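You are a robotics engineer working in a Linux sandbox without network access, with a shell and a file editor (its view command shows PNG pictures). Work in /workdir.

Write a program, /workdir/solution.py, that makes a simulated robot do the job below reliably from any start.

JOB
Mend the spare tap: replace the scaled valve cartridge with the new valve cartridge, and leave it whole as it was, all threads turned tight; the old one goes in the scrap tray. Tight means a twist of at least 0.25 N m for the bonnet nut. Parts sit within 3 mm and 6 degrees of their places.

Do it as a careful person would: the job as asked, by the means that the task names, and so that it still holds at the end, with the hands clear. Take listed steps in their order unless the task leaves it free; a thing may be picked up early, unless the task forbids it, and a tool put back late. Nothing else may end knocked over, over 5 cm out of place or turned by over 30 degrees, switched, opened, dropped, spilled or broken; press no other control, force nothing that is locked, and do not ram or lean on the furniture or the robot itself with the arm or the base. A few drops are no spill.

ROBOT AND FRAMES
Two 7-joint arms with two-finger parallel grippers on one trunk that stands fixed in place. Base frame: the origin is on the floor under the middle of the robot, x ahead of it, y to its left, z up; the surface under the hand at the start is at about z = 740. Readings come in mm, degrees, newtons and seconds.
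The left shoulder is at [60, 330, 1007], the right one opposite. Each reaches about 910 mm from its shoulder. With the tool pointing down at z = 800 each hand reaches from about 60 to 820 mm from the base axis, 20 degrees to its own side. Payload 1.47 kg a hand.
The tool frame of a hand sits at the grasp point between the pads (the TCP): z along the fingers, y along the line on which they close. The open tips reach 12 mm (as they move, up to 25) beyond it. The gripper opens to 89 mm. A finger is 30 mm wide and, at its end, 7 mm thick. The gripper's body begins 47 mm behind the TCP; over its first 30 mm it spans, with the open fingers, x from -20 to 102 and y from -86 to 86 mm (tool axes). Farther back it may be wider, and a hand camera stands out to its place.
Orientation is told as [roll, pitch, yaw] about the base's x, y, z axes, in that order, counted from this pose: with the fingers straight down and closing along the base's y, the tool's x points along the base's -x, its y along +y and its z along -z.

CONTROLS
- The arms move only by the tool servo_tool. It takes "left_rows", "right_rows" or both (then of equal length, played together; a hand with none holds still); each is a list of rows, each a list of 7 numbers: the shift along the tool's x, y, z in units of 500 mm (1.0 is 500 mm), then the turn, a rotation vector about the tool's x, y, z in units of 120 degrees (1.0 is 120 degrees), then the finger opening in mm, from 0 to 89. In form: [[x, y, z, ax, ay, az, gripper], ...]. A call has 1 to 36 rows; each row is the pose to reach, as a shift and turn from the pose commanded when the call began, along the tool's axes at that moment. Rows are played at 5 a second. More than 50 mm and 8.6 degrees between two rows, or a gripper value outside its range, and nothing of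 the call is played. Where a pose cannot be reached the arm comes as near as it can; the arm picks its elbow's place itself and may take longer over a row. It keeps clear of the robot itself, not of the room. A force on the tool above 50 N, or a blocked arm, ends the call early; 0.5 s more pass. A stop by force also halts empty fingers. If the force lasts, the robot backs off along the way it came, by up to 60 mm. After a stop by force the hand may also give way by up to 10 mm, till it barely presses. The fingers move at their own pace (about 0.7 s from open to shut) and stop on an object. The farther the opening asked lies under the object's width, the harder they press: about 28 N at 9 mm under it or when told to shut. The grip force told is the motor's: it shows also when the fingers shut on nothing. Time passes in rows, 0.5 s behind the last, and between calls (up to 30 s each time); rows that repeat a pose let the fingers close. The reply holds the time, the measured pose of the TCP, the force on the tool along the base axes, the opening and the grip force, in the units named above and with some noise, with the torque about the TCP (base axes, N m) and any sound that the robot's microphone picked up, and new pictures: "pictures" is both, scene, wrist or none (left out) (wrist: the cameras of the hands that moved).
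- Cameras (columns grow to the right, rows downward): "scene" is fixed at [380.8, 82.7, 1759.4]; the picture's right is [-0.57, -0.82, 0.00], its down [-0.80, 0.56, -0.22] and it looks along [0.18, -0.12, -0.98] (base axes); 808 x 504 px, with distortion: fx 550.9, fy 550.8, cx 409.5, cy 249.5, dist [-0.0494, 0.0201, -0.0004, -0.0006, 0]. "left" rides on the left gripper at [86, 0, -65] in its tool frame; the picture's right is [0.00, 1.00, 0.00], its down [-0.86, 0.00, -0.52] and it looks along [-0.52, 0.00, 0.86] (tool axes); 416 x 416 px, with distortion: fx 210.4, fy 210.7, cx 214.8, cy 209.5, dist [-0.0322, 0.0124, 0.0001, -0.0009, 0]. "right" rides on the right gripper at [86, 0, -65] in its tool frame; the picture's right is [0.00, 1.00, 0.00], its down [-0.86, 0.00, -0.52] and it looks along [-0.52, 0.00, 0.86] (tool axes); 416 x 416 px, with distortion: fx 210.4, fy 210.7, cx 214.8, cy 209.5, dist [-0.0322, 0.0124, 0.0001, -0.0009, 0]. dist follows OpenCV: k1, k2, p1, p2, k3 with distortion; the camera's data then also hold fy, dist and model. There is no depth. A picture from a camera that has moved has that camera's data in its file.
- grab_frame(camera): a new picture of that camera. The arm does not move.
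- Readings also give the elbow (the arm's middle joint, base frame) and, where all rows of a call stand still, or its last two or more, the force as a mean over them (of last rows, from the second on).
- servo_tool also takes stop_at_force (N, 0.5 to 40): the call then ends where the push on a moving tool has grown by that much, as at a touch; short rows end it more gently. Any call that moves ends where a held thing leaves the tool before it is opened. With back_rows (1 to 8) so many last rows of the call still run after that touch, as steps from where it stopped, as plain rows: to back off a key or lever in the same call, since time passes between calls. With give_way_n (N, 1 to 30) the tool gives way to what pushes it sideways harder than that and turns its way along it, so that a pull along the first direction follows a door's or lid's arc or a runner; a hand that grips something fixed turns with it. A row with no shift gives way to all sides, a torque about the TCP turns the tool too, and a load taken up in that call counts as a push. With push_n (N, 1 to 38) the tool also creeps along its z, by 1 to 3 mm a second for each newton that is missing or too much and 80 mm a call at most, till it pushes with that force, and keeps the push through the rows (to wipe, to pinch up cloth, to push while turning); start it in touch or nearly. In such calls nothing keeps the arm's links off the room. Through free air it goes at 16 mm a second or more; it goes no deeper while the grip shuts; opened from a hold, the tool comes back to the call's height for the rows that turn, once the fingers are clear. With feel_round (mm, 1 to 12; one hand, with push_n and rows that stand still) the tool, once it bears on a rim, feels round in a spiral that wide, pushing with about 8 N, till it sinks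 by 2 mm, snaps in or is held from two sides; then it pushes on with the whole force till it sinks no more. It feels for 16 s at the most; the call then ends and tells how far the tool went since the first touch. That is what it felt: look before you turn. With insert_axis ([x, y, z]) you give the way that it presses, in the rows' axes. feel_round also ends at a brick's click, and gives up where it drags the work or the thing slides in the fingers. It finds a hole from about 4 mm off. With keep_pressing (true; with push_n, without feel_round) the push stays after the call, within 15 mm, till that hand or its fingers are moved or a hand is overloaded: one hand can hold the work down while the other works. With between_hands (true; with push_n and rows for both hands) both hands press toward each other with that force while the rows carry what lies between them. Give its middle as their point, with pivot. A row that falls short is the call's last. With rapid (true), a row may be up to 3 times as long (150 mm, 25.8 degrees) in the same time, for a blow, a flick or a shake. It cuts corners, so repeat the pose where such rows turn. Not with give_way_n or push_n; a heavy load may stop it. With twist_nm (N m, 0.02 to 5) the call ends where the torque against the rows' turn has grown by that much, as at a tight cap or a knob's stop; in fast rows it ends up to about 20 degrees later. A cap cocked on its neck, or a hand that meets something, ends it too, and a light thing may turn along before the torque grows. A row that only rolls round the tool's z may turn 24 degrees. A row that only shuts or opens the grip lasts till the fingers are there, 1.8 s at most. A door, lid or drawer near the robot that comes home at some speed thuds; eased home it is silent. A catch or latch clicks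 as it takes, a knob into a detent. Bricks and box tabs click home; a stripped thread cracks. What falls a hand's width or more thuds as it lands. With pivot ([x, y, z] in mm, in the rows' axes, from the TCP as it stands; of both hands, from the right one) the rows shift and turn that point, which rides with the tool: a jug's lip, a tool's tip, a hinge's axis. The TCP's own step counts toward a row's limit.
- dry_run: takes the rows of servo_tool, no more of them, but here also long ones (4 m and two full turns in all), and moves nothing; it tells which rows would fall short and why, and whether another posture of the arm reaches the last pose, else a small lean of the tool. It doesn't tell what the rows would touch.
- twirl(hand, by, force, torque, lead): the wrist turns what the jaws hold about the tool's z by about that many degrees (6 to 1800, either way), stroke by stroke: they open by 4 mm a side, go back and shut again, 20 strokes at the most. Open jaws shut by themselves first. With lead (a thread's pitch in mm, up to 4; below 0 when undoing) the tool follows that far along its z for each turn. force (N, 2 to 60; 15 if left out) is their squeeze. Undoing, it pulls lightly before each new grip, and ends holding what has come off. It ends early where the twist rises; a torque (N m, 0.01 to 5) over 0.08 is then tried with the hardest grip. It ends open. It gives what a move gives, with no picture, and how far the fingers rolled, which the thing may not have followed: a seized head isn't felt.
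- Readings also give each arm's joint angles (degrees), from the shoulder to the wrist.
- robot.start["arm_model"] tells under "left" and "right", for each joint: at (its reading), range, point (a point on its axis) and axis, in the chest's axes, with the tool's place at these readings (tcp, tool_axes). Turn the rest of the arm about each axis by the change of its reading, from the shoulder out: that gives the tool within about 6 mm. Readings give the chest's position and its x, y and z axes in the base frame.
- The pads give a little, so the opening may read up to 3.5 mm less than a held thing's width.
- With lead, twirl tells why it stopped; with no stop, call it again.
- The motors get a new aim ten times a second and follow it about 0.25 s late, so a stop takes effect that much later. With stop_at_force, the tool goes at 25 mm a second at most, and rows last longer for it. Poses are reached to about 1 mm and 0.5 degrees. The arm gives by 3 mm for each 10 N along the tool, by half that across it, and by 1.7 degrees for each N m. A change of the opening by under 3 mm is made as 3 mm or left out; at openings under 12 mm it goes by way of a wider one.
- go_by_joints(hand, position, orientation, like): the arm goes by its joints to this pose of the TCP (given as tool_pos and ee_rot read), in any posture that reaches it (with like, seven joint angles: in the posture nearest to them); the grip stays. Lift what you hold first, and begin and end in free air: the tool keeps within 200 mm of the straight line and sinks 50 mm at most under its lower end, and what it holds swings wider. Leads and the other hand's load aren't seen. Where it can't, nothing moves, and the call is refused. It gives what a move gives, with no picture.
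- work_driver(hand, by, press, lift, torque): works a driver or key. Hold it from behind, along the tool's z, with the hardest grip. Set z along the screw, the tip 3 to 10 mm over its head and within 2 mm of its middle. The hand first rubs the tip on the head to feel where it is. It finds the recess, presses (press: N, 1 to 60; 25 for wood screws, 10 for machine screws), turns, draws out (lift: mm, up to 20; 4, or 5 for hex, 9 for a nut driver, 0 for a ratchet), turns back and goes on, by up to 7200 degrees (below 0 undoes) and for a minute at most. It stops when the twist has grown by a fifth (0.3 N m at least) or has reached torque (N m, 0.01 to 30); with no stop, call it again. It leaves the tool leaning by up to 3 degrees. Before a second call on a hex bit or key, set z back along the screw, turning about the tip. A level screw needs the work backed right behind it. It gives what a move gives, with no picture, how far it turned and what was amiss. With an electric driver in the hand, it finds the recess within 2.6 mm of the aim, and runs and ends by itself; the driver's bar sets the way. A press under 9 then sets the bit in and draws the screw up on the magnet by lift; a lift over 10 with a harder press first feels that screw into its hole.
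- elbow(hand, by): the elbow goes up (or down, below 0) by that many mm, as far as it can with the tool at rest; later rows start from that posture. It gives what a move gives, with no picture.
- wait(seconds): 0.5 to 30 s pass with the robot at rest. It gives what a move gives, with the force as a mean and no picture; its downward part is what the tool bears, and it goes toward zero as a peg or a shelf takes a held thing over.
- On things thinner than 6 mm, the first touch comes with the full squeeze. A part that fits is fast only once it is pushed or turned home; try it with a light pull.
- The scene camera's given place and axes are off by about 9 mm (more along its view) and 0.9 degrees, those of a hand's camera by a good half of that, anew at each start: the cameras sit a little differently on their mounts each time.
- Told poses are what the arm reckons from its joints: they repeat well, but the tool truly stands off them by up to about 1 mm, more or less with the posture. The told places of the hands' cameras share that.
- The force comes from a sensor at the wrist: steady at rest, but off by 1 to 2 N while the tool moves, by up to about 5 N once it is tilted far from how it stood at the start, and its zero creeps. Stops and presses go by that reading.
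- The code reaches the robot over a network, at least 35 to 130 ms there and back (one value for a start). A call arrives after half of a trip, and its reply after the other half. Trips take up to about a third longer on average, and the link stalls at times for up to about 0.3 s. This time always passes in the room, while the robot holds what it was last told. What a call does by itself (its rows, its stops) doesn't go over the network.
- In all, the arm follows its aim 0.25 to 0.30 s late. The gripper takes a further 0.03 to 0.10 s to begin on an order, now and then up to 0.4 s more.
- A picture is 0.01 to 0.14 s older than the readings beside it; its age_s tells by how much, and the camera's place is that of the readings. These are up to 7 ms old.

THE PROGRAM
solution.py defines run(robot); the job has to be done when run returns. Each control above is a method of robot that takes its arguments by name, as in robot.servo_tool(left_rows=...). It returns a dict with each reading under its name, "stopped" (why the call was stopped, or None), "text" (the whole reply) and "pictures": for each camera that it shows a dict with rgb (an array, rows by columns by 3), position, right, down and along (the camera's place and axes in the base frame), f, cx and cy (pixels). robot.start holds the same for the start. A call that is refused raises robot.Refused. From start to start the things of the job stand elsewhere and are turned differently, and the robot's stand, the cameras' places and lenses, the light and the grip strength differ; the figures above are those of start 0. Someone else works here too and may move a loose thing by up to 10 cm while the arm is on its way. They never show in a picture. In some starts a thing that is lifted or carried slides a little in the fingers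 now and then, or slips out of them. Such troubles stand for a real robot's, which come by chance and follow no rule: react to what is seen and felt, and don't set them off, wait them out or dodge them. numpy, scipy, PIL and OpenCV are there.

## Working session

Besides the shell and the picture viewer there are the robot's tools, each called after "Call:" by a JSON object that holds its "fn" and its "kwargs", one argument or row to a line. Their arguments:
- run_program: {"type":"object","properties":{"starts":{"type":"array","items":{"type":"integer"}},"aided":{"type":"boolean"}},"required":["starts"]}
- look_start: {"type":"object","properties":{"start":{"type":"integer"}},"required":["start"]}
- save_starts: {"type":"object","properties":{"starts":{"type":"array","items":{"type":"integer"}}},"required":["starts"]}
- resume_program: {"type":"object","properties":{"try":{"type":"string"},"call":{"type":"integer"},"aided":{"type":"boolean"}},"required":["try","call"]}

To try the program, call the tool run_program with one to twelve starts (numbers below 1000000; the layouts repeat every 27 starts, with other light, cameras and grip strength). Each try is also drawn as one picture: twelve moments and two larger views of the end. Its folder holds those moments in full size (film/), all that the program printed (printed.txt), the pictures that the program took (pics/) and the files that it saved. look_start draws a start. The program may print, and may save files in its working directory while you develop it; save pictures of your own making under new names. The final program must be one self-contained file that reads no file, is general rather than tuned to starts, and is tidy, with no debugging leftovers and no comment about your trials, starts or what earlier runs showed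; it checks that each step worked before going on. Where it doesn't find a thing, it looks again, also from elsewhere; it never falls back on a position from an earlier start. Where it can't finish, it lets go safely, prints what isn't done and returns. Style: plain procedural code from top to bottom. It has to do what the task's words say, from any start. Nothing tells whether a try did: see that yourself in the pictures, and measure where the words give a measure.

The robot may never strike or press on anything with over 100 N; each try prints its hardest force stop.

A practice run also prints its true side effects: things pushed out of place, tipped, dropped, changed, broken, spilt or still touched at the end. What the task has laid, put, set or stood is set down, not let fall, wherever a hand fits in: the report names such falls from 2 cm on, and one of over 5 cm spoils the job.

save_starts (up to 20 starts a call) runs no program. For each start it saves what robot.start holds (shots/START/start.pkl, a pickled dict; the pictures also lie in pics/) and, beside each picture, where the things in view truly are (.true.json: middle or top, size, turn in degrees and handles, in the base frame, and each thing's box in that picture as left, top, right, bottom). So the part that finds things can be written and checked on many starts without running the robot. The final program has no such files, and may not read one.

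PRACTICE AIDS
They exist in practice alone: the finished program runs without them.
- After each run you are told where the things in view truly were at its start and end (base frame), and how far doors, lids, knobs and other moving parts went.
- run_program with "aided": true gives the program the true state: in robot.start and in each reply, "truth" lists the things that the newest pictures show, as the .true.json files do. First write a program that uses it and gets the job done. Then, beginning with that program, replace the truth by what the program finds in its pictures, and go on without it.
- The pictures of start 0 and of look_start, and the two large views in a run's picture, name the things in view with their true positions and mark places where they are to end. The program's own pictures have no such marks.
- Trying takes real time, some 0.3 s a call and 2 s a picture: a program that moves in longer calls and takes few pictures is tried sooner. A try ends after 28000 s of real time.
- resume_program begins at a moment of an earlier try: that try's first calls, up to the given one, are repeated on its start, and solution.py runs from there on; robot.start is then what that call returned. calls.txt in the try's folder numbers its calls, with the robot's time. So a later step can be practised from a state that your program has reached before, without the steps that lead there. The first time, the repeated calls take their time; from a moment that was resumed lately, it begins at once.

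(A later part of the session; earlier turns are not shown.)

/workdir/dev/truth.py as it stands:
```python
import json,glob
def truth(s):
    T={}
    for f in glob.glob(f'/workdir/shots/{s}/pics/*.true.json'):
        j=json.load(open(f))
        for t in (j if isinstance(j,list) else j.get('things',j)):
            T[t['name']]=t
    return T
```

View /workdir/view/ends.png

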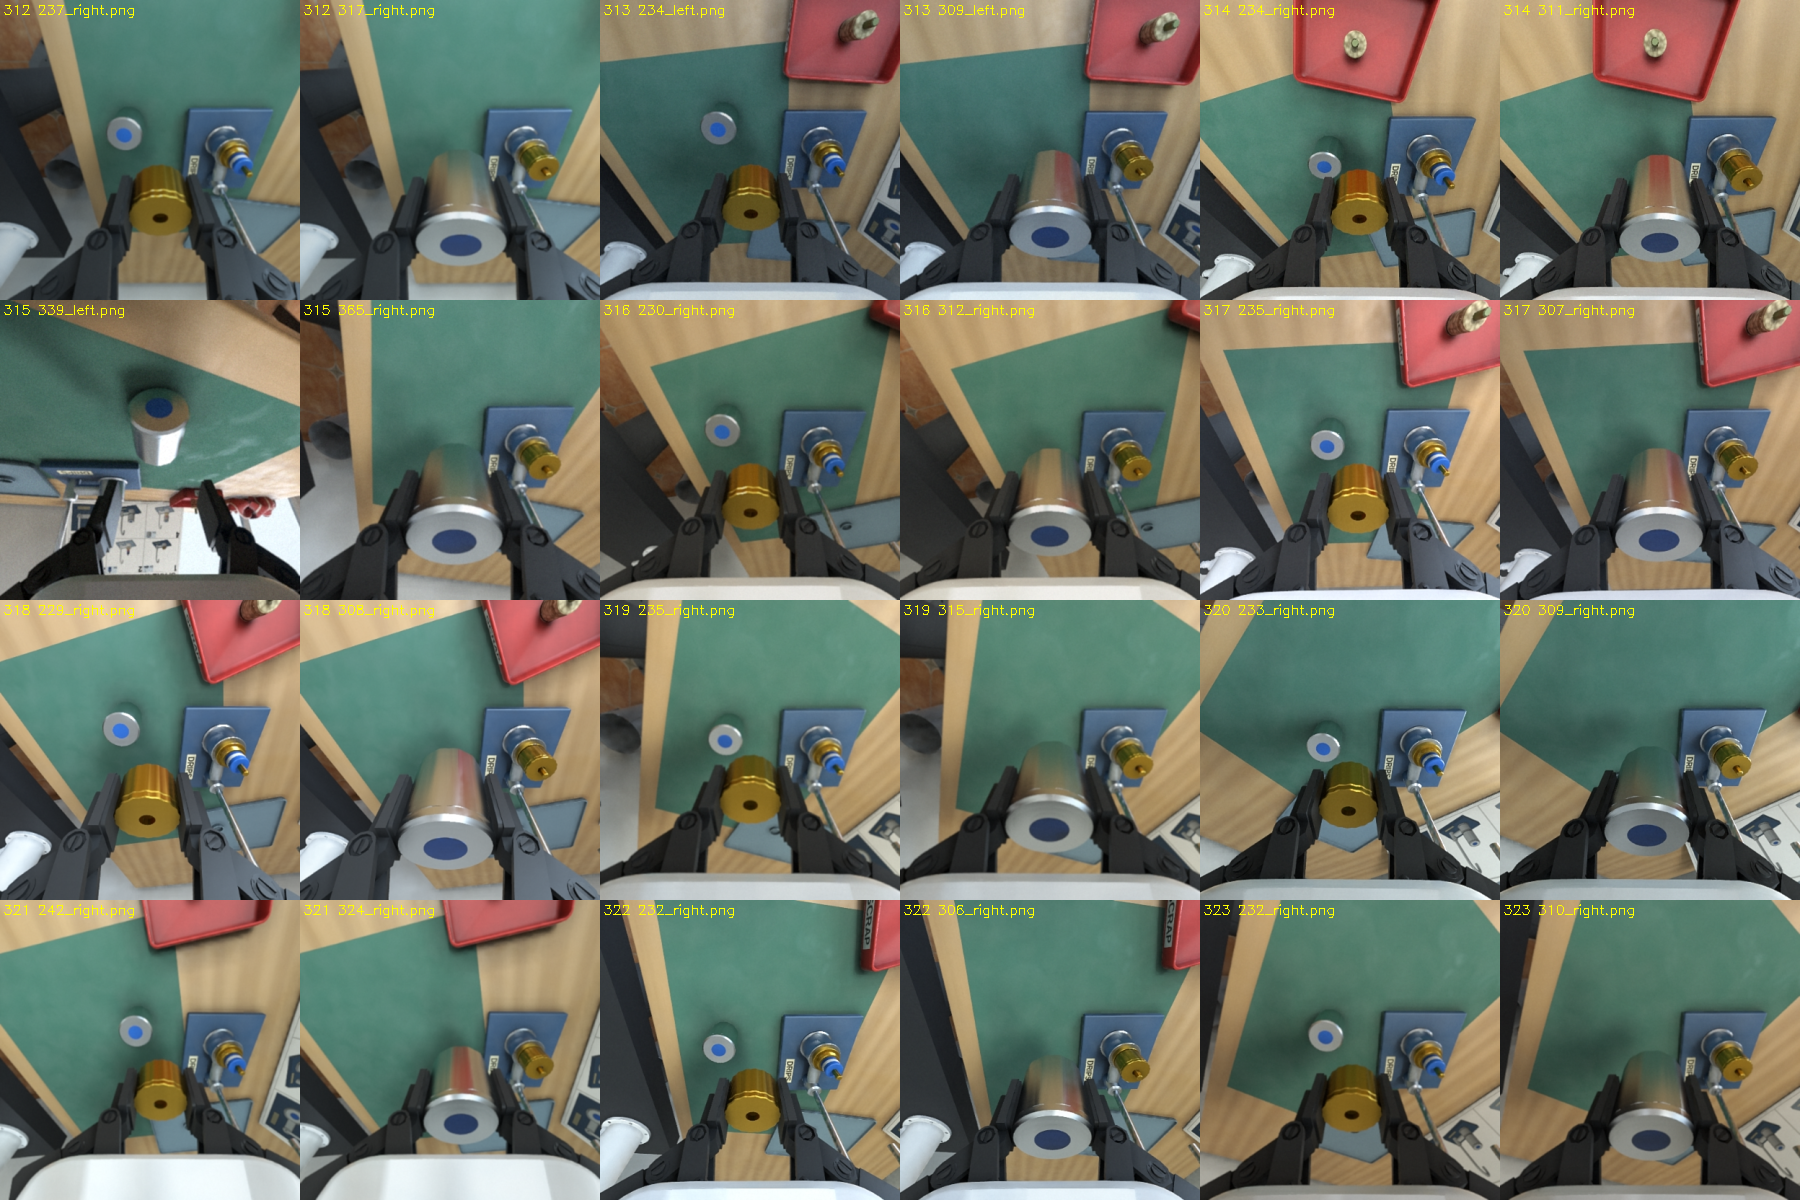

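View /workdir/runs/047_start315/film.png

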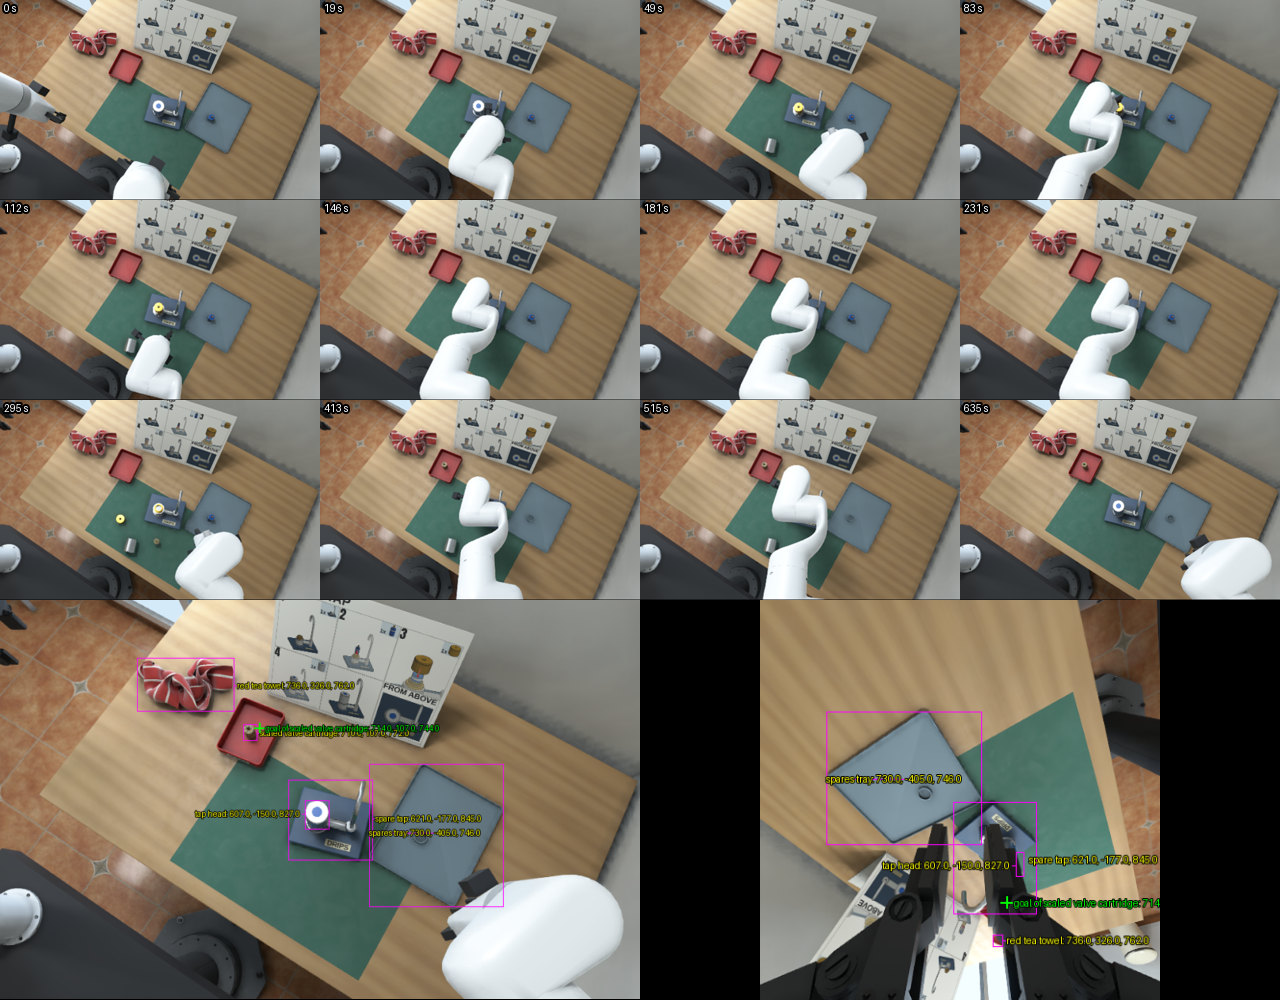

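Call:
{"fn": "run_program", "kwargs": {
  "starts": [324,325,326,327,328,329,330,331]
}}

```text
start 324: the program ran to its end; ended at 564 s after 327 calls; force stops 0; side effects: none; picture: runs/048_start324/film.png
truly, at the start (base frame, mm): spare tap middle [472.0, -13.0, 845.0], turned -128.0 degrees; new valve cartridge middle [593.0, -256.0, 772.0], turned 80.0 degrees; tap head middle [486.0, 15.0, 827.0], turned -128.0 degrees; scrap top [670.0, 215.0, 744.0], turned -70.0 degrees; spares tray middle [617.0, -291.0, 746.0], turned -100.0 degrees; scrap tray middle [670.0, 215.0, 755.0], turned -70.0 degrees
truly, at the end (base frame, mm): spare tap middle [472.0, -12.0, 845.0], turned -128.0 degrees; bonnet nut middle [486.0, 15.0, 822.0], turned -123.0 degrees; tap head middle [486.0, 15.0, 827.0], turned -128.0 degrees; scaled valve cartridge middle [668.0, 214.0, 772.0], turned 169.0 degrees; scrap top [670.0, 215.0, 744.0], turned -70.0 degrees; red tea towel middle [636.0, 426.0, 762.0], its own corners [[676.0, 408.0, 741.0], [731.0, 338.0, 784.0], [576.0, 401.0, 741.0], [636.0, 543.0, 741.0]], 21% lying open; spares tray middle [617.0, -291.0, 746.0], turned -100.0 degrees; scrap tray middle [670.0, 215.0, 755.0], turned -70.0 degrees
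Done: find the tap, the scrap tray and the new cartridge.
Done: pull the tap head off.
Done: unscrew the bonnet nut.
Done: pull the old cartridge out.
Done: put the old cartridge in the scrap tray.
Done: put the new cartridge in.
Setback: the bonnet nut is not where it was.
Done: screw the bonnet nut on tight.
Done: press the tap head on.

start 325: the program ran to its end; ended at 504 s after 298 calls; force stops 0; side effects: none; picture: runs/048_start325/film.png
truly, at the start (base frame, mm): spare tap middle [659.0, -142.0, 845.0], turned -109.0 degrees; new valve cartridge middle [686.0, -407.0, 772.0], turned 97.0 degrees; tap head middle [662.0, -111.0, 827.0], turned -109.0 degrees; scrap top [783.0, 74.0, 744.0], turned -100.0 degrees
truly, at the end (base frame, mm): spare tap middle [659.0, -142.0, 845.0], turned -109.0 degrees; tap head middle [662.0, -111.0, 827.0], turned -108.0 degrees; scaled valve cartridge middle [779.0, 70.0, 772.0], turned -76.0 degrees; scrap top [783.0, 74.0, 744.0], turned -100.0 degrees; spares tray middle [719.0, -433.0, 746.0], turned -83.0 degrees; red tea towel middle [736.0, 276.0, 762.0], its own corners [[776.0, 258.0, 741.0], [831.0, 189.0, 784.0], [676.0, 251.0, 741.0], [737.0, 393.0, 741.0]], 21% lying open
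Done: find the tap, the scrap tray and the new cartridge.
Done: pull the tap head off.
Done: unscrew the bonnet nut.
Done: pull the old cartridge out.
Done: put the old cartridge in the scrap tray.
Done: put the new cartridge in.
Done: screw the bonnet nut on tight.
Done: press the tap head on.

start 326: the program ran to its end; ended at 514 s after 299 calls; force stops 0; side effects: none; picture: runs/048_start326/film.png
truly, at the start (base frame, mm): spare tap middle [703.0, -281.0, 845.0], turned -133.0 degrees; new valve cartridge middle [649.0, -518.0, 772.0], turned 88.0 degrees; tap head middle [719.0, -254.0, 827.0], turned -133.0 degrees; scrap top [747.0, -22.0, 744.0], turned -91.0 degrees; red tea towel middle [686.0, 175.0, 762.0], its own corners [[727.0, 157.0, 741.0], [781.0, 88.0, 784.0], [626.0, 151.0, 741.0], [687.0, 292.0, 741.0]], 21% lying open; spares tray middle [678.0, -549.0, 746.0], turned -92.0 degrees
truly, at the end (base frame, mm): spare tap middle [703.0, -281.0, 845.0], turned -133.0 degrees; new valve cartridge middle [719.0, -255.0, 820.0], turned 85.0 degrees; tap head middle [719.0, -254.0, 827.0], turned -131.0 degrees; scaled valve cartridge middle [741.0, -27.0, 772.0], turned -79.0 degrees; scrap top [747.0, -22.0, 744.0], turned -91.0 degrees; spares tray middle [678.0, -549.0, 746.0], turned -92.0 degrees; red tea towel middle [686.0, 175.0, 762.0], its own corners [[727.0, 157.0, 741.0], [781.0, 88.0, 784.0], [626.0, 151.0, 741.0], [687.0, 292.0, 741.0]], 21% lying open
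Done: find the tap, the scrap tray and the new cartridge.
Done: pull the tap head off.
Done: unscrew the bonnet nut.
Done: pull the old cartridge out.
Done: put the old cartridge in the scrap tray.
Done: put the new cartridge in.
Done: screw the bonnet nut on tight.
Done: press the tap head on.

start 327: the program ran to its end; ended at 43 s after 31 calls; force stops 0; side effects: none; picture: runs/048_start327/film.png
truly, at the start (base frame, mm): spare tap middle [612.0, -83.0, 845.0], turned -82.0 degrees; new valve cartridge middle [681.0, -379.0, 772.0], turned 96.0 degrees; tap head middle [601.0, -54.0, 827.0], turned -82.0 degrees; scrap top [840.0, 88.0, 744.0], turned -87.0 degrees
truly, at the end (base frame, mm): spare tap middle [598.0, -4.0, 845.0], turned -45.0 degrees; new valve cartridge middle [681.0, -379.0, 772.0], turned 96.0 degrees; tap head middle [572.0, 13.0, 827.0], turned -45.0 degrees; scrap top [840.0, 88.0, 744.0], turned -87.0 degrees; spares tray middle [714.0, -405.0, 746.0], turned -84.0 degrees; red tea towel middle [736.0, 326.0, 762.0], its own corners [[776.0, 308.0, 741.0], [831.0, 239.0, 784.0], [676.0, 301.0, 741.0], [737.0, 443.0, 741.0]], 21% lying open
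Done: find the tap, the scrap tray and the new cartridge.
Setback: the right hand met something.
Setback: the right hand met something.
Setback: the right hand met something.
Setback: the right arm got into a cramped posture.
Setback: no clear way for the right hand.
Setback: no clear way for the right hand.
Setback: no clear way for the right hand.
Setback: no clear way for the right hand.
Stopped: it went wrong too often. Not done: pull the tap head off; unscrew the bonnet nut; pull the old cartridge out; put the old cartridge in the scrap tray; put the new cartridge in; screw the bonnet nut on tight; press the tap head on.

start 328: the program ran to its end; ended at 502 s after 297 calls; force stops 0; side effects: none; picture: runs/048_start328/film.png
truly, at the start (base frame, mm): spare tap middle [615.0, -29.0, 845.0], turned -75.0 degrees; new valve cartridge middle [593.0, -271.0, 772.0], turned 77.0 degrees; tap head middle [601.0, -2.0, 827.0], turned -75.0 degrees; scrap top [690.0, 193.0, 744.0], turned -114.0 degrees
truly, at the end (base frame, mm): spare tap middle [615.0, -29.0, 845.0], turned -75.0 degrees; bonnet nut middle [601.0, -2.0, 822.0], turned -71.0 degrees; tap head middle [601.0, -2.0, 827.0], turned -73.0 degrees; scaled valve cartridge middle [689.0, 192.0, 772.0], turned -160.0 degrees; scrap top [690.0, 193.0, 744.0], turned -114.0 degrees; red tea towel middle [636.0, 425.0, 762.0], its own corners [[677.0, 407.0, 741.0], [731.0, 338.0, 784.0], [576.0, 401.0, 741.0], [637.0, 542.0, 741.0]], 21% lying open; spares tray middle [616.0, -307.0, 746.0], turned -103.0 degrees
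Done: find the tap, the scrap tray and the new cartridge.
Done: pull the tap head off.
Done: unscrew the bonnet nut.
Done: pull the old cartridge out.
Done: put the old cartridge in the scrap tray.
Done: put the new cartridge in.
Done: screw the bonnet nut on tight.
Done: press the tap head on.

start 329: the program ran to its end; ended at 574 s after 307 calls; force stops 0; side effects: none; picture: runs/048_start329/film.png
truly, at the start (base frame, mm): spare tap middle [575.0, -98.0, 845.0], turned -48.0 degrees; new valve cartridge middle [700.0, -325.0, 772.0], turned 90.0 degrees; tap head middle [550.0, -80.0, 827.0], turned -48.0 degrees; scrap top [765.0, 140.0, 744.0], turned -76.0 degrees
truly, at the end (base frame, mm): spare tap middle [575.0, -98.0, 845.0], turned -48.0 degrees; tap head middle [550.0, -80.0, 827.0], turned -49.0 degrees; scaled valve cartridge middle [755.0, 139.0, 757.0], turned 74.0 degrees; scrap top [765.0, 140.0, 744.0], turned -76.0 degrees; red tea towel middle [736.0, 375.0, 762.0], its own corners [[777.0, 357.0, 741.0], [831.0, 288.0, 784.0], [676.0, 351.0, 741.0], [737.0, 492.0, 741.0]], 21% lying open; spares tray middle [730.0, -355.0, 746.0], turned -90.0 degrees
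Done: find the tap, the scrap tray and the new cartridge.
Done: pull the tap head off.
Done: unscrew the bonnet nut.
Done: pull the old cartridge out.
Done: put the old cartridge in the scrap tray.
Done: put the new cartridge in.
Done: screw the bonnet nut on tight.
Done: press the tap head on.

start 330: the program ran to its end; ended at 676 s after 364 calls; force stops 0; side effects: none; picture: runs/048_start330/film.png
truly, at the start (base frame, mm): spare tap middle [706.0, -120.0, 845.0], turned -82.0 degrees; new valve cartridge middle [679.0, -362.0, 772.0], turned 91.0 degrees; tap head middle [695.0, -91.0, 827.0], turned -82.0 degrees; scrap top [710.0, 94.0, 744.0], turned -79.0 degrees; scrap tray middle [710.0, 94.0, 755.0], turned -79.0 degrees
truly, at the end (base frame, mm): spare tap middle [706.0, -120.0, 845.0], turned -82.0 degrees; new valve cartridge middle [695.0, -91.0, 820.0], turned 90.0 degrees; bonnet nut middle [695.0, -91.0, 822.0], turned 152.0 degrees; tap head middle [695.0, -91.0, 827.0], turned -75.0 degrees; scaled valve cartridge middle [708.0, 95.0, 772.0], turned 167.0 degrees; scrap top [710.0, 94.0, 744.0], turned -79.0 degrees; spares tray middle [709.0, -392.0, 746.0], turned -89.0 degrees; red tea towel middle [736.0, 326.0, 762.0], its own corners [[776.0, 308.0, 741.0], [831.0, 239.0, 784.0], [676.0, 301.0, 741.0], [737.0, 443.0, 741.0]], 21% lying open
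Done: find the tap, the scrap tray and the new cartridge.
Done: pull the tap head off.
Done: unscrew the bonnet nut.
Done: pull the old cartridge out.
Done: put the old cartridge in the scrap tray.
Done: put the new cartridge in.
Setback: the bonnet nut slipped out of the fingers.
Setback: the bonnet nut slipped out of the fingers.
Done: screw the bonnet nut on tight.
Done: press the tap head on.

start 331: the program ran to its end; ended at 554 s after 308 calls; force stops 0; side effects: none; picture: runs/048_start331/film.png
truly, at the start (base frame, mm): spare tap middle [560.0, -165.0, 845.0], turned -91.0 degrees; new valve cartridge middle [635.0, -423.0, 772.0], turned 95.0 degrees; tap head middle [554.0, -135.0, 827.0], turned -91.0 degrees; scrap top [770.0, 70.0, 744.0], turned -83.0 degrees
truly, at the end (base frame, mm): spare tap middle [560.0, -165.0, 845.0], turned -91.0 degrees; tap head middle [554.0, -135.0, 827.0], turned -91.0 degrees; scaled valve cartridge middle [766.0, 63.0, 772.0], turned -16.0 degrees; scrap top [770.0, 70.0, 744.0], turned -83.0 degrees; spares tray middle [667.0, -450.0, 746.0], turned -85.0 degrees; red tea towel middle [686.0, 276.0, 762.0], its own corners [[726.0, 258.0, 741.0], [781.0, 189.0, 784.0], [626.0, 251.0, 741.0], [687.0, 393.0, 741.0]], 21% lying open
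Done: find the tap, the scrap tray and the new cartridge.
Done: pull the tap head off.
Done: unscrew the bonnet nut.
Done: pull the old cartridge out.
Done: put the old cartridge in the scrap tray.
Done: put the new cartridge in.
Done: screw the bonnet nut on tight.
Done: press the tap head on.
```

Call:
{"fn": "run_program", "kwargs": {
  "starts": [332,333,334,335,336,337,338]
}}

```text
start 332: the program ran to its end; ended at 509 s after 286 calls; force stops 0; side effects: none; picture: runs/049_start332/film.png
truly, at the start (base frame, mm): spare tap middle [644.0, -148.0, 845.0], turned -106.0 degrees; new valve cartridge middle [697.0, -380.0, 772.0], turned 84.0 degrees; tap head middle [646.0, -118.0, 827.0], turned -106.0 degrees; scrap top [729.0, 77.0, 744.0], turned -114.0 degrees
truly, at the end (base frame, mm): spare tap middle [644.0, -148.0, 845.0], turned -106.0 degrees; tap head middle [646.0, -118.0, 827.0], turned -106.0 degrees; scaled valve cartridge middle [708.0, 84.0, 772.0], turned 160.0 degrees; scrap top [729.0, 77.0, 744.0], turned -114.0 degrees; spares tray middle [723.0, -413.0, 746.0], turned -96.0 degrees; red tea towel middle [736.0, 326.0, 762.0], its own corners [[776.0, 308.0, 741.0], [831.0, 239.0, 784.0], [676.0, 301.0, 741.0], [737.0, 443.0, 741.0]], 21% lying open
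Done: find the tap, the scrap tray and the new cartridge.
Done: pull the tap head off.
Done: unscrew the bonnet nut.
Done: pull the old cartridge out.
Done: put the old cartridge in the scrap tray.
Done: put the new cartridge in.
Done: screw the bonnet nut on tight.
Done: press the tap head on.

start 333: the program ran to its end; ended at 538 s after 309 calls; force stops 0; side effects: none; picture: runs/049_start333/film.png
truly, at the start (base frame, mm): spare tap middle [600.0, -39.0, 845.0], turned -140.0 degrees; new valve cartridge middle [629.0, -310.0, 772.0], turned 81.0 degrees; tap head middle [619.0, -15.0, 827.0], turned -140.0 degrees; scrap top [665.0, 151.0, 744.0], turned -87.0 degrees; spares tray middle [654.0, -344.0, 746.0], turned -99.0 degrees
truly, at the end (base frame, mm): spare tap middle [600.0, -39.0, 845.0], turned -140.0 degrees; tap head middle [619.0, -15.0, 827.0], turned -140.0 degrees; scaled valve cartridge middle [666.0, 150.0, 772.0], turned 163.0 degrees; scrap top [665.0, 151.0, 744.0], turned -87.0 degrees; red tea towel middle [686.0, 376.0, 762.0], its own corners [[726.0, 358.0, 741.0], [781.0, 289.0, 784.0], [626.0, 351.0, 741.0], [686.0, 493.0, 741.0]], 21% lying open; spares tray middle [654.0, -344.0, 746.0], turned -99.0 degrees
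Done: find the tap, the scrap tray and the new cartridge.
Done: pull the tap head off.
Done: unscrew the bonnet nut.
Done: pull the old cartridge out.
Done: put the old cartridge in the scrap tray.
Done: put the new cartridge in.
Done: screw the bonnet nut on tight.
Done: press the tap head on.

start 334: the program ran to its end; ended at 516 s after 288 calls; force stops 0; side effects: none; picture: runs/049_start334/film.png
truly, at the start (base frame, mm): spare tap middle [685.0, -178.0, 845.0], turned -114.0 degrees; new valve cartridge middle [643.0, -401.0, 772.0], turned 84.0 degrees; tap head middle [691.0, -148.0, 827.0], turned -114.0 degrees; scrap top [614.0, 85.0, 744.0], turned -111.0 degrees; scrap tray middle [614.0, 85.0, 755.0], turned -111.0 degrees; red tea towel middle [686.0, 276.0, 762.0], its own corners [[726.0, 258.0, 741.0], [781.0, 189.0, 784.0], [626.0, 251.0, 741.0], [687.0, 393.0, 741.0]], 21% lying open
truly, at the end (base frame, mm): spare tap middle [685.0, -178.0, 845.0], turned -114.0 degrees; new valve cartridge middle [692.0, -148.0, 820.0], turned 89.0 degrees; tap head middle [691.0, -148.0, 827.0], turned -106.0 degrees; scaled valve cartridge middle [608.0, 83.0, 772.0], turned -142.0 degrees; scrap top [614.0, 85.0, 744.0], turned -111.0 degrees; spares tray middle [669.0, -434.0, 746.0], turned -96.0 degrees; red tea towel middle [686.0, 276.0, 762.0], its own corners [[726.0, 258.0, 741.0], [781.0, 189.0, 784.0], [626.0, 251.0, 741.0], [687.0, 393.0, 741.0]], 21% lying open
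Done: find the tap, the scrap tray and the new cartridge.
Done: pull the tap head off.
Done: unscrew the bonnet nut.
Done: pull the old cartridge out.
Done: put the old cartridge in the scrap tray.
Done: put the new cartridge in.
Done: screw the bonnet nut on tight.
Done: press the tap head on.

start 335: the program ran to its end; ended at 547 s after 320 calls; force stops 0; side effects: none; picture: runs/049_start335/film.png
truly, at the start (base frame, mm): spare tap middle [679.0, 31.0, 845.0], turned -109.0 degrees; new valve cartridge middle [727.0, -221.0, 772.0], turned 105.0 degrees; tap head middle [683.0, 61.0, 827.0], turned -109.0 degrees; scrap top [819.0, 284.0, 744.0], turned -88.0 degrees
truly, at the end (base frame, mm): spare tap middle [679.0, 31.0, 845.0], turned -109.0 degrees; new valve cartridge middle [683.0, 62.0, 820.0], turned 105.0 degrees; bonnet nut middle [683.0, 61.0, 822.0], turned -94.0 degrees; tap head middle [683.0, 61.0, 827.0], turned -107.0 degrees; scaled valve cartridge middle [815.0, 279.0, 772.0], turned -69.0 degrees; scrap top [819.0, 284.0, 744.0], turned -88.0 degrees; red tea towel middle [786.0, 475.0, 762.0], its own corners [[827.0, 457.0, 741.0], [881.0, 388.0, 784.0], [726.0, 451.0, 741.0], [787.0, 592.0, 741.0]], 21% lying open
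Done: find the tap, the scrap tray and the new cartridge.
Done: pull the tap head off.
Done: unscrew the bonnet nut.
Done: pull the old cartridge out.
Done: put the old cartridge in the scrap tray.
Done: put the new cartridge in.
Done: screw the bonnet nut on tight.
Setback: the tap head is not where it was.
Done: press the tap head on.

start 336: the program ran to its end; ended at 574 s after 326 calls; force stops 0; side effects: none; picture: runs/049_start336/film.png
truly, at the start (base frame, mm): spare tap middle [647.0, -99.0, 845.0], turned -78.0 degrees; new valve cartridge middle [642.0, -350.0, 772.0], turned 87.0 degrees; tap head middle [635.0, -71.0, 827.0], turned -78.0 degrees; scrap top [694.0, 136.0, 744.0], turned -106.0 degrees; scrap tray middle [694.0, 136.0, 755.0], turned -106.0 degrees; spares tray middle [671.0, -381.0, 746.0], turned -93.0 degrees; red tea towel middle [686.0, 326.0, 762.0], its own corners [[726.0, 308.0, 741.0], [781.0, 239.0, 784.0], [626.0, 301.0, 741.0], [687.0, 443.0, 741.0]], 21% lying open
truly, at the end (base frame, mm): spare tap middle [645.0, -99.0, 845.0], turned -77.0 degrees; bonnet nut middle [632.0, -71.0, 822.0], turned -72.0 degrees; tap head middle [632.0, -71.0, 827.0], turned -77.0 degrees; scaled valve cartridge middle [698.0, 138.0, 757.0], turned -106.0 degrees; scrap top [694.0, 136.0, 744.0], turned -106.0 degrees; spares tray middle [670.0, -382.0, 746.0], turned -93.0 degrees; red tea towel middle [686.0, 326.0, 762.0], its own corners [[726.0, 308.0, 741.0], [781.0, 239.0, 784.0], [626.0, 301.0, 741.0], [687.0, 443.0, 741.0]], 21% lying open
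Done: find the tap, the scrap tray and the new cartridge.
Done: pull the tap head off.
Done: unscrew the bonnet nut.
Done: pull the old cartridge out.
Setback: the old cartridge slipped out of the fingers.
Done: put the old cartridge in the scrap tray.
Done: put the new cartridge in.
Done: screw the bonnet nut on tight.
Done: press the tap head on.

start 337: the program ran to its end; ended at 536 s after 299 calls; force stops 0; side effects: none; picture: runs/049_start337/film.png
truly, at the start (base frame, mm): spare tap middle [602.0, -74.0, 845.0], turned -95.0 degrees; new valve cartridge middle [677.0, -303.0, 772.0], turned 89.0 degrees; tap head middle [598.0, -44.0, 827.0], turned -95.0 degrees; scrap top [676.0, 165.0, 744.0], turned -65.0 degrees; scrap tray middle [676.0, 165.0, 755.0], turned -65.0 degrees
truly, at the end (base frame, mm): spare tap middle [601.0, -74.0, 845.0], turned -94.0 degrees; bonnet nut middle [597.0, -44.0, 822.0], turned -92.0 degrees; tap head middle [597.0, -44.0, 827.0], turned -94.0 degrees; scaled valve cartridge middle [674.0, 164.0, 772.0], turned 132.0 degrees; scrap top [676.0, 165.0, 744.0], turned -65.0 degrees; red tea towel middle [736.0, 376.0, 762.0], its own corners [[776.0, 358.0, 741.0], [831.0, 289.0, 784.0], [676.0, 351.0, 741.0], [736.0, 493.0, 741.0]], 21% lying open; spares tray middle [706.0, -334.0, 746.0], turned -91.0 degrees
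Done: find the tap, the scrap tray and the new cartridge.
Done: pull the tap head off.
Done: unscrew the bonnet nut.
Done: pull the old cartridge out.
Done: put the old cartridge in the scrap tray.
Done: put the new cartridge in.
Done: screw the bonnet nut on tight.
Done: press the tap head on.

start 338: the program ran to its end; ended at 562 s after 306 calls; force stops 0; side effects: none; picture: runs/049_start338/film.png
truly, at the start (base frame, mm): spare tap middle [672.0, -69.0, 845.0], turned -62.0 degrees; new valve cartridge middle [748.0, -316.0, 772.0], turned 83.0 degrees; tap head middle [653.0, -45.0, 827.0], turned -62.0 degrees; scrap top [773.0, 142.0, 744.0], turned -67.0 degrees
truly, at the end (base frame, mm): spare tap middle [672.0, -68.0, 845.0], turned -62.0 degrees; tap head middle [653.0, -45.0, 827.0], turned -62.0 degrees; scaled valve cartridge middle [768.0, 144.0, 772.0], turned -43.0 degrees; scrap top [773.0, 142.0, 744.0], turned -67.0 degrees; red tea towel middle [786.0, 376.0, 762.0], its own corners [[826.0, 358.0, 741.0], [881.0, 289.0, 784.0], [726.0, 351.0, 741.0], [786.0, 493.0, 741.0]], 21% lying open; spares tray middle [774.0, -349.0, 746.0], turned -96.0 degrees
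Done: find the tap, the scrap tray and the new cartridge.
Done: pull the tap head off.
Done: unscrew the bonnet nut.
Done: pull the old cartridge out.
Done: put the old cartridge in the scrap tray.
Done: put the new cartridge in.
Done: screw the bonnet nut on tight.
Done: press the tap head on.
```

View /workdir/runs/048_start327/film.png

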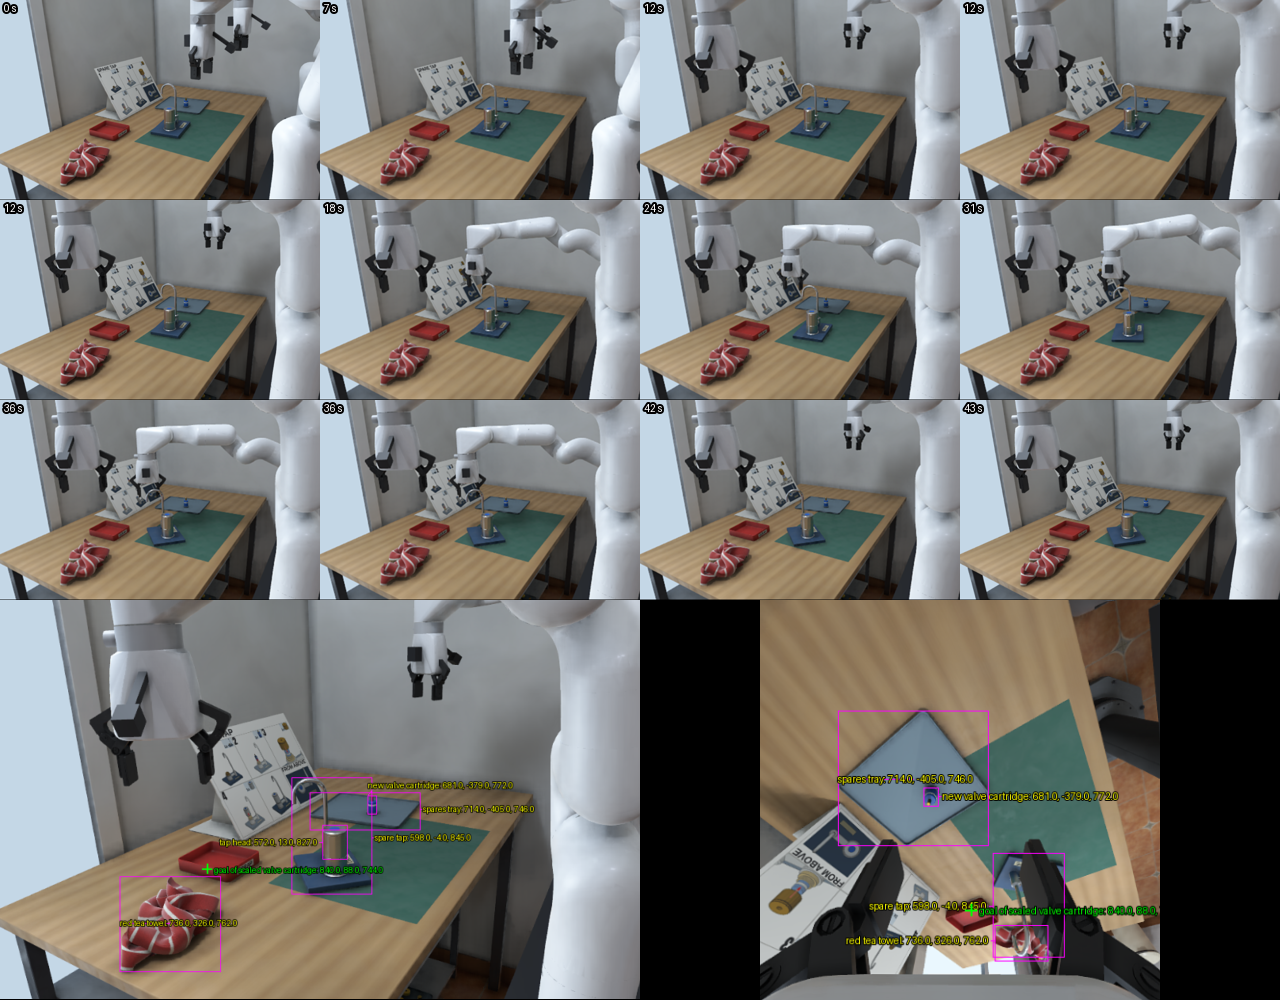

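```bash
cd /workdir; cat runs/048_start327/calls.txt; ls runs/048_start327/pics runs/048_start327/film; for f in runs/048_start327/pics/*right.json; do echo $f $(cut -c1-170 $f); done
```

```text
1 1.0 s servo_tool
2 6.5 s go_by_joints
3 12.2 s go_by_joints
4 12.3 s grab_frame
5 12.5 s grab_frame
6 12.7 s grab_frame
7 15.4 s servo_tool
8 18.4 s servo_tool
9 18.5 s grab_frame
10 20.5 s servo_tool
11 21.4 s servo_tool
12 22.4 s servo_tool
13 24.2 s servo_tool
14 25.0 s servo_tool
15 26.0 s servo_tool
16 26.1 s grab_frame
17 27.5 s servo_tool
18 29.0 s servo_tool
19 30.6 s servo_tool
20 30.7 s grab_frame
21 32.0 s servo_tool
22 32.8 s servo_tool
23 33.8 s servo_tool
24 35.5 s servo_tool
25 36.4 s servo_tool
26 37.1 s servo_tool
27 38.0 s servo_tool
28 38.8 s servo_tool
29 39.6 s servo_tool
30 41.8 s go_by_joints
31 42.9 s go_by_joints
runs/048_start327/film:
00_0s.png
01_7s.png
02_12s.png
03_12s.png
04_12s.png
05_18s.png
06_24s.png
07_31s.png
08_36s.png
09_36s.png
10_42s.png
11_43s.png

runs/048_start327/pics:
000_left.json
000_left.png
000_right.json
000_right.png
000_scene.json
000_scene.png
006_scene.json
006_scene.png
007_left.json
007_left.png
008_right.json
008_right.png
012_right.json
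012_right.png
020_right.json
020_right.png
025_right.json
025_right.png
runs/048_start327/pics/000_right.json {"position": [250.1, -196.8, 1188.5], "right": [-0.0025, 1.0, 0.0002], "down": [0.856, 0.002, 0.5169], "along": [0.5169, 0.0014, -0.856], "f": 210.4, "cx": 214.8, "cy": 2
runs/048_start327/pics/008_right.json {"position": [505.5, -523.1, 1154.4], "right": [-0.8678, 0.4968, 0.0023], "down": [0.4258, 0.7416, 0.5184], "along": [0.2558, 0.4509, -0.8551], "f": 210.4, "cx": 214.8, "
runs/048_start327/pics/012_right.json {"position": [746.4, -245.6, 994.6], "right": [-0.9883, -0.1526, -0.001], "down": [-0.1315, 0.8492, 0.5113], "along": [-0.0771, 0.5056, -0.8593], "f": 210.4, "cx": 214.8,
runs/048_start327/pics/020_right.json {"position": [747.4, -215.8, 994.6], "right": [-0.9857, -0.1684, -0.0035], "down": [-0.146, 0.8439, 0.5162], "along": [-0.0841, 0.5093, -0.8564], "f": 210.4, "cx": 214.8,
runs/048_start327/pics/025_right.json {"position": [726.8, -180.7, 993.1], "right": [-0.9778, -0.2094, 0.0003], "down": [-0.1794, 0.838, 0.5152], "along": [-0.1082, 0.5038, -0.8571], "f": 210.4, "cx": 214.8,
```

```bash
cd /workdir; P=runs/048_start327/pics; python3 - <<'EOF'
import cv2,numpy as np
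P='runs/048_start327/pics/'
a=cv2.imread(P+'006_scene.png'); ims=[cv2.imread(P+f) for f in ('007_left.png','008_right.png','012_right.png')]
top=cv2.resize(a,(1248,778)); cv2.imwrite('view/m327.png',np.vstack([top,np.hstack(ims)]))
EOF
cat $P/006_scene.json; echo; ls shots | wc -l; ls shots | tr '\n' ' '; cat dev/t1.py | head -60; ls runs/*/*survey*.pkl | wc -l; ls runs/046_start309/*.pkl | head -8
```

```text
{"position": [55.9, 871.7, 1263.0], "right": [-0.8582, -0.5133, 0.0], "down": [-0.1561, 0.2611, -0.9526], "along": [0.489, -0.8175, -0.3042], "f": 647.6, "cx": 409.5, "cy": 249.5, "fy": 647.5, "dist": [-0.0494, 0.0201, -0.0004, -0.0006, 0], "model": "radial", "age_s": 0.035}
27
0 1 10 11 12 13 14 15 16 17 18 19 2 20 21 22 23 24 25 26 3 4 5 6 7 8 9 import sys,time; sys.path.insert(0,'/workdir/dev')
from p1_see import *
from truth import truth
import pickle
np.set_printoptions(suppress=True,precision=1,linewidth=200)
for s in range(27):
    d=pickle.load(open(f'shots/{s}/start.pkl','rb')); T=truth(s); p=d['pictures']['scene']
    v=prepare(p,p['position'],np.stack([p['right'],p['down'],p['along']],1)); t0=time.time()
    o=[]
    for name,z,turn,tr in (('plate',PLATE_TOP,180,T['spare tap']['centre']),('tray',TRAY_TOP,90,T['scrap']['top'] if 'scrap' in T else [0,0]),('new',772,0,T['new valve cartridge']['centre'])):
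        F=sorted([fit(v,name,c,np.eye(3),[20,20,0],turn) for c in patches(v,name,np.array([620,-100,z]),520,3)],key=lambda f:-f[0])
        o+=[name,np.array([f[0] for f in F])*10,F[0][1][:2]-tr[:2]]
        if name=='plate': o+=['%.0f'%(bearing(F[0][2][:,0])-T['spare tap']['yaw'])]
    print(s,*o,'%.1fs'%(time.time()-t0))
261
runs/046_start309/001_scene_survey.pkl
runs/046_start309/002_left_survey-calibrate.pkl
runs/046_start309/003_right_survey-calibrate.pkl
runs/046_start309/004_right_extract-visit_tap-see_tap.pkl
runs/046_start309/005_right_extract-visit_tap-see_tap.pkl
runs/046_start309/006_right_park-set_down-recheck.pkl
runs/046_start309/007_right_extract-visit_tap-see_tap.pkl
runs/046_start309/008_right_extract-visit_tap-see_tap.pkl
```

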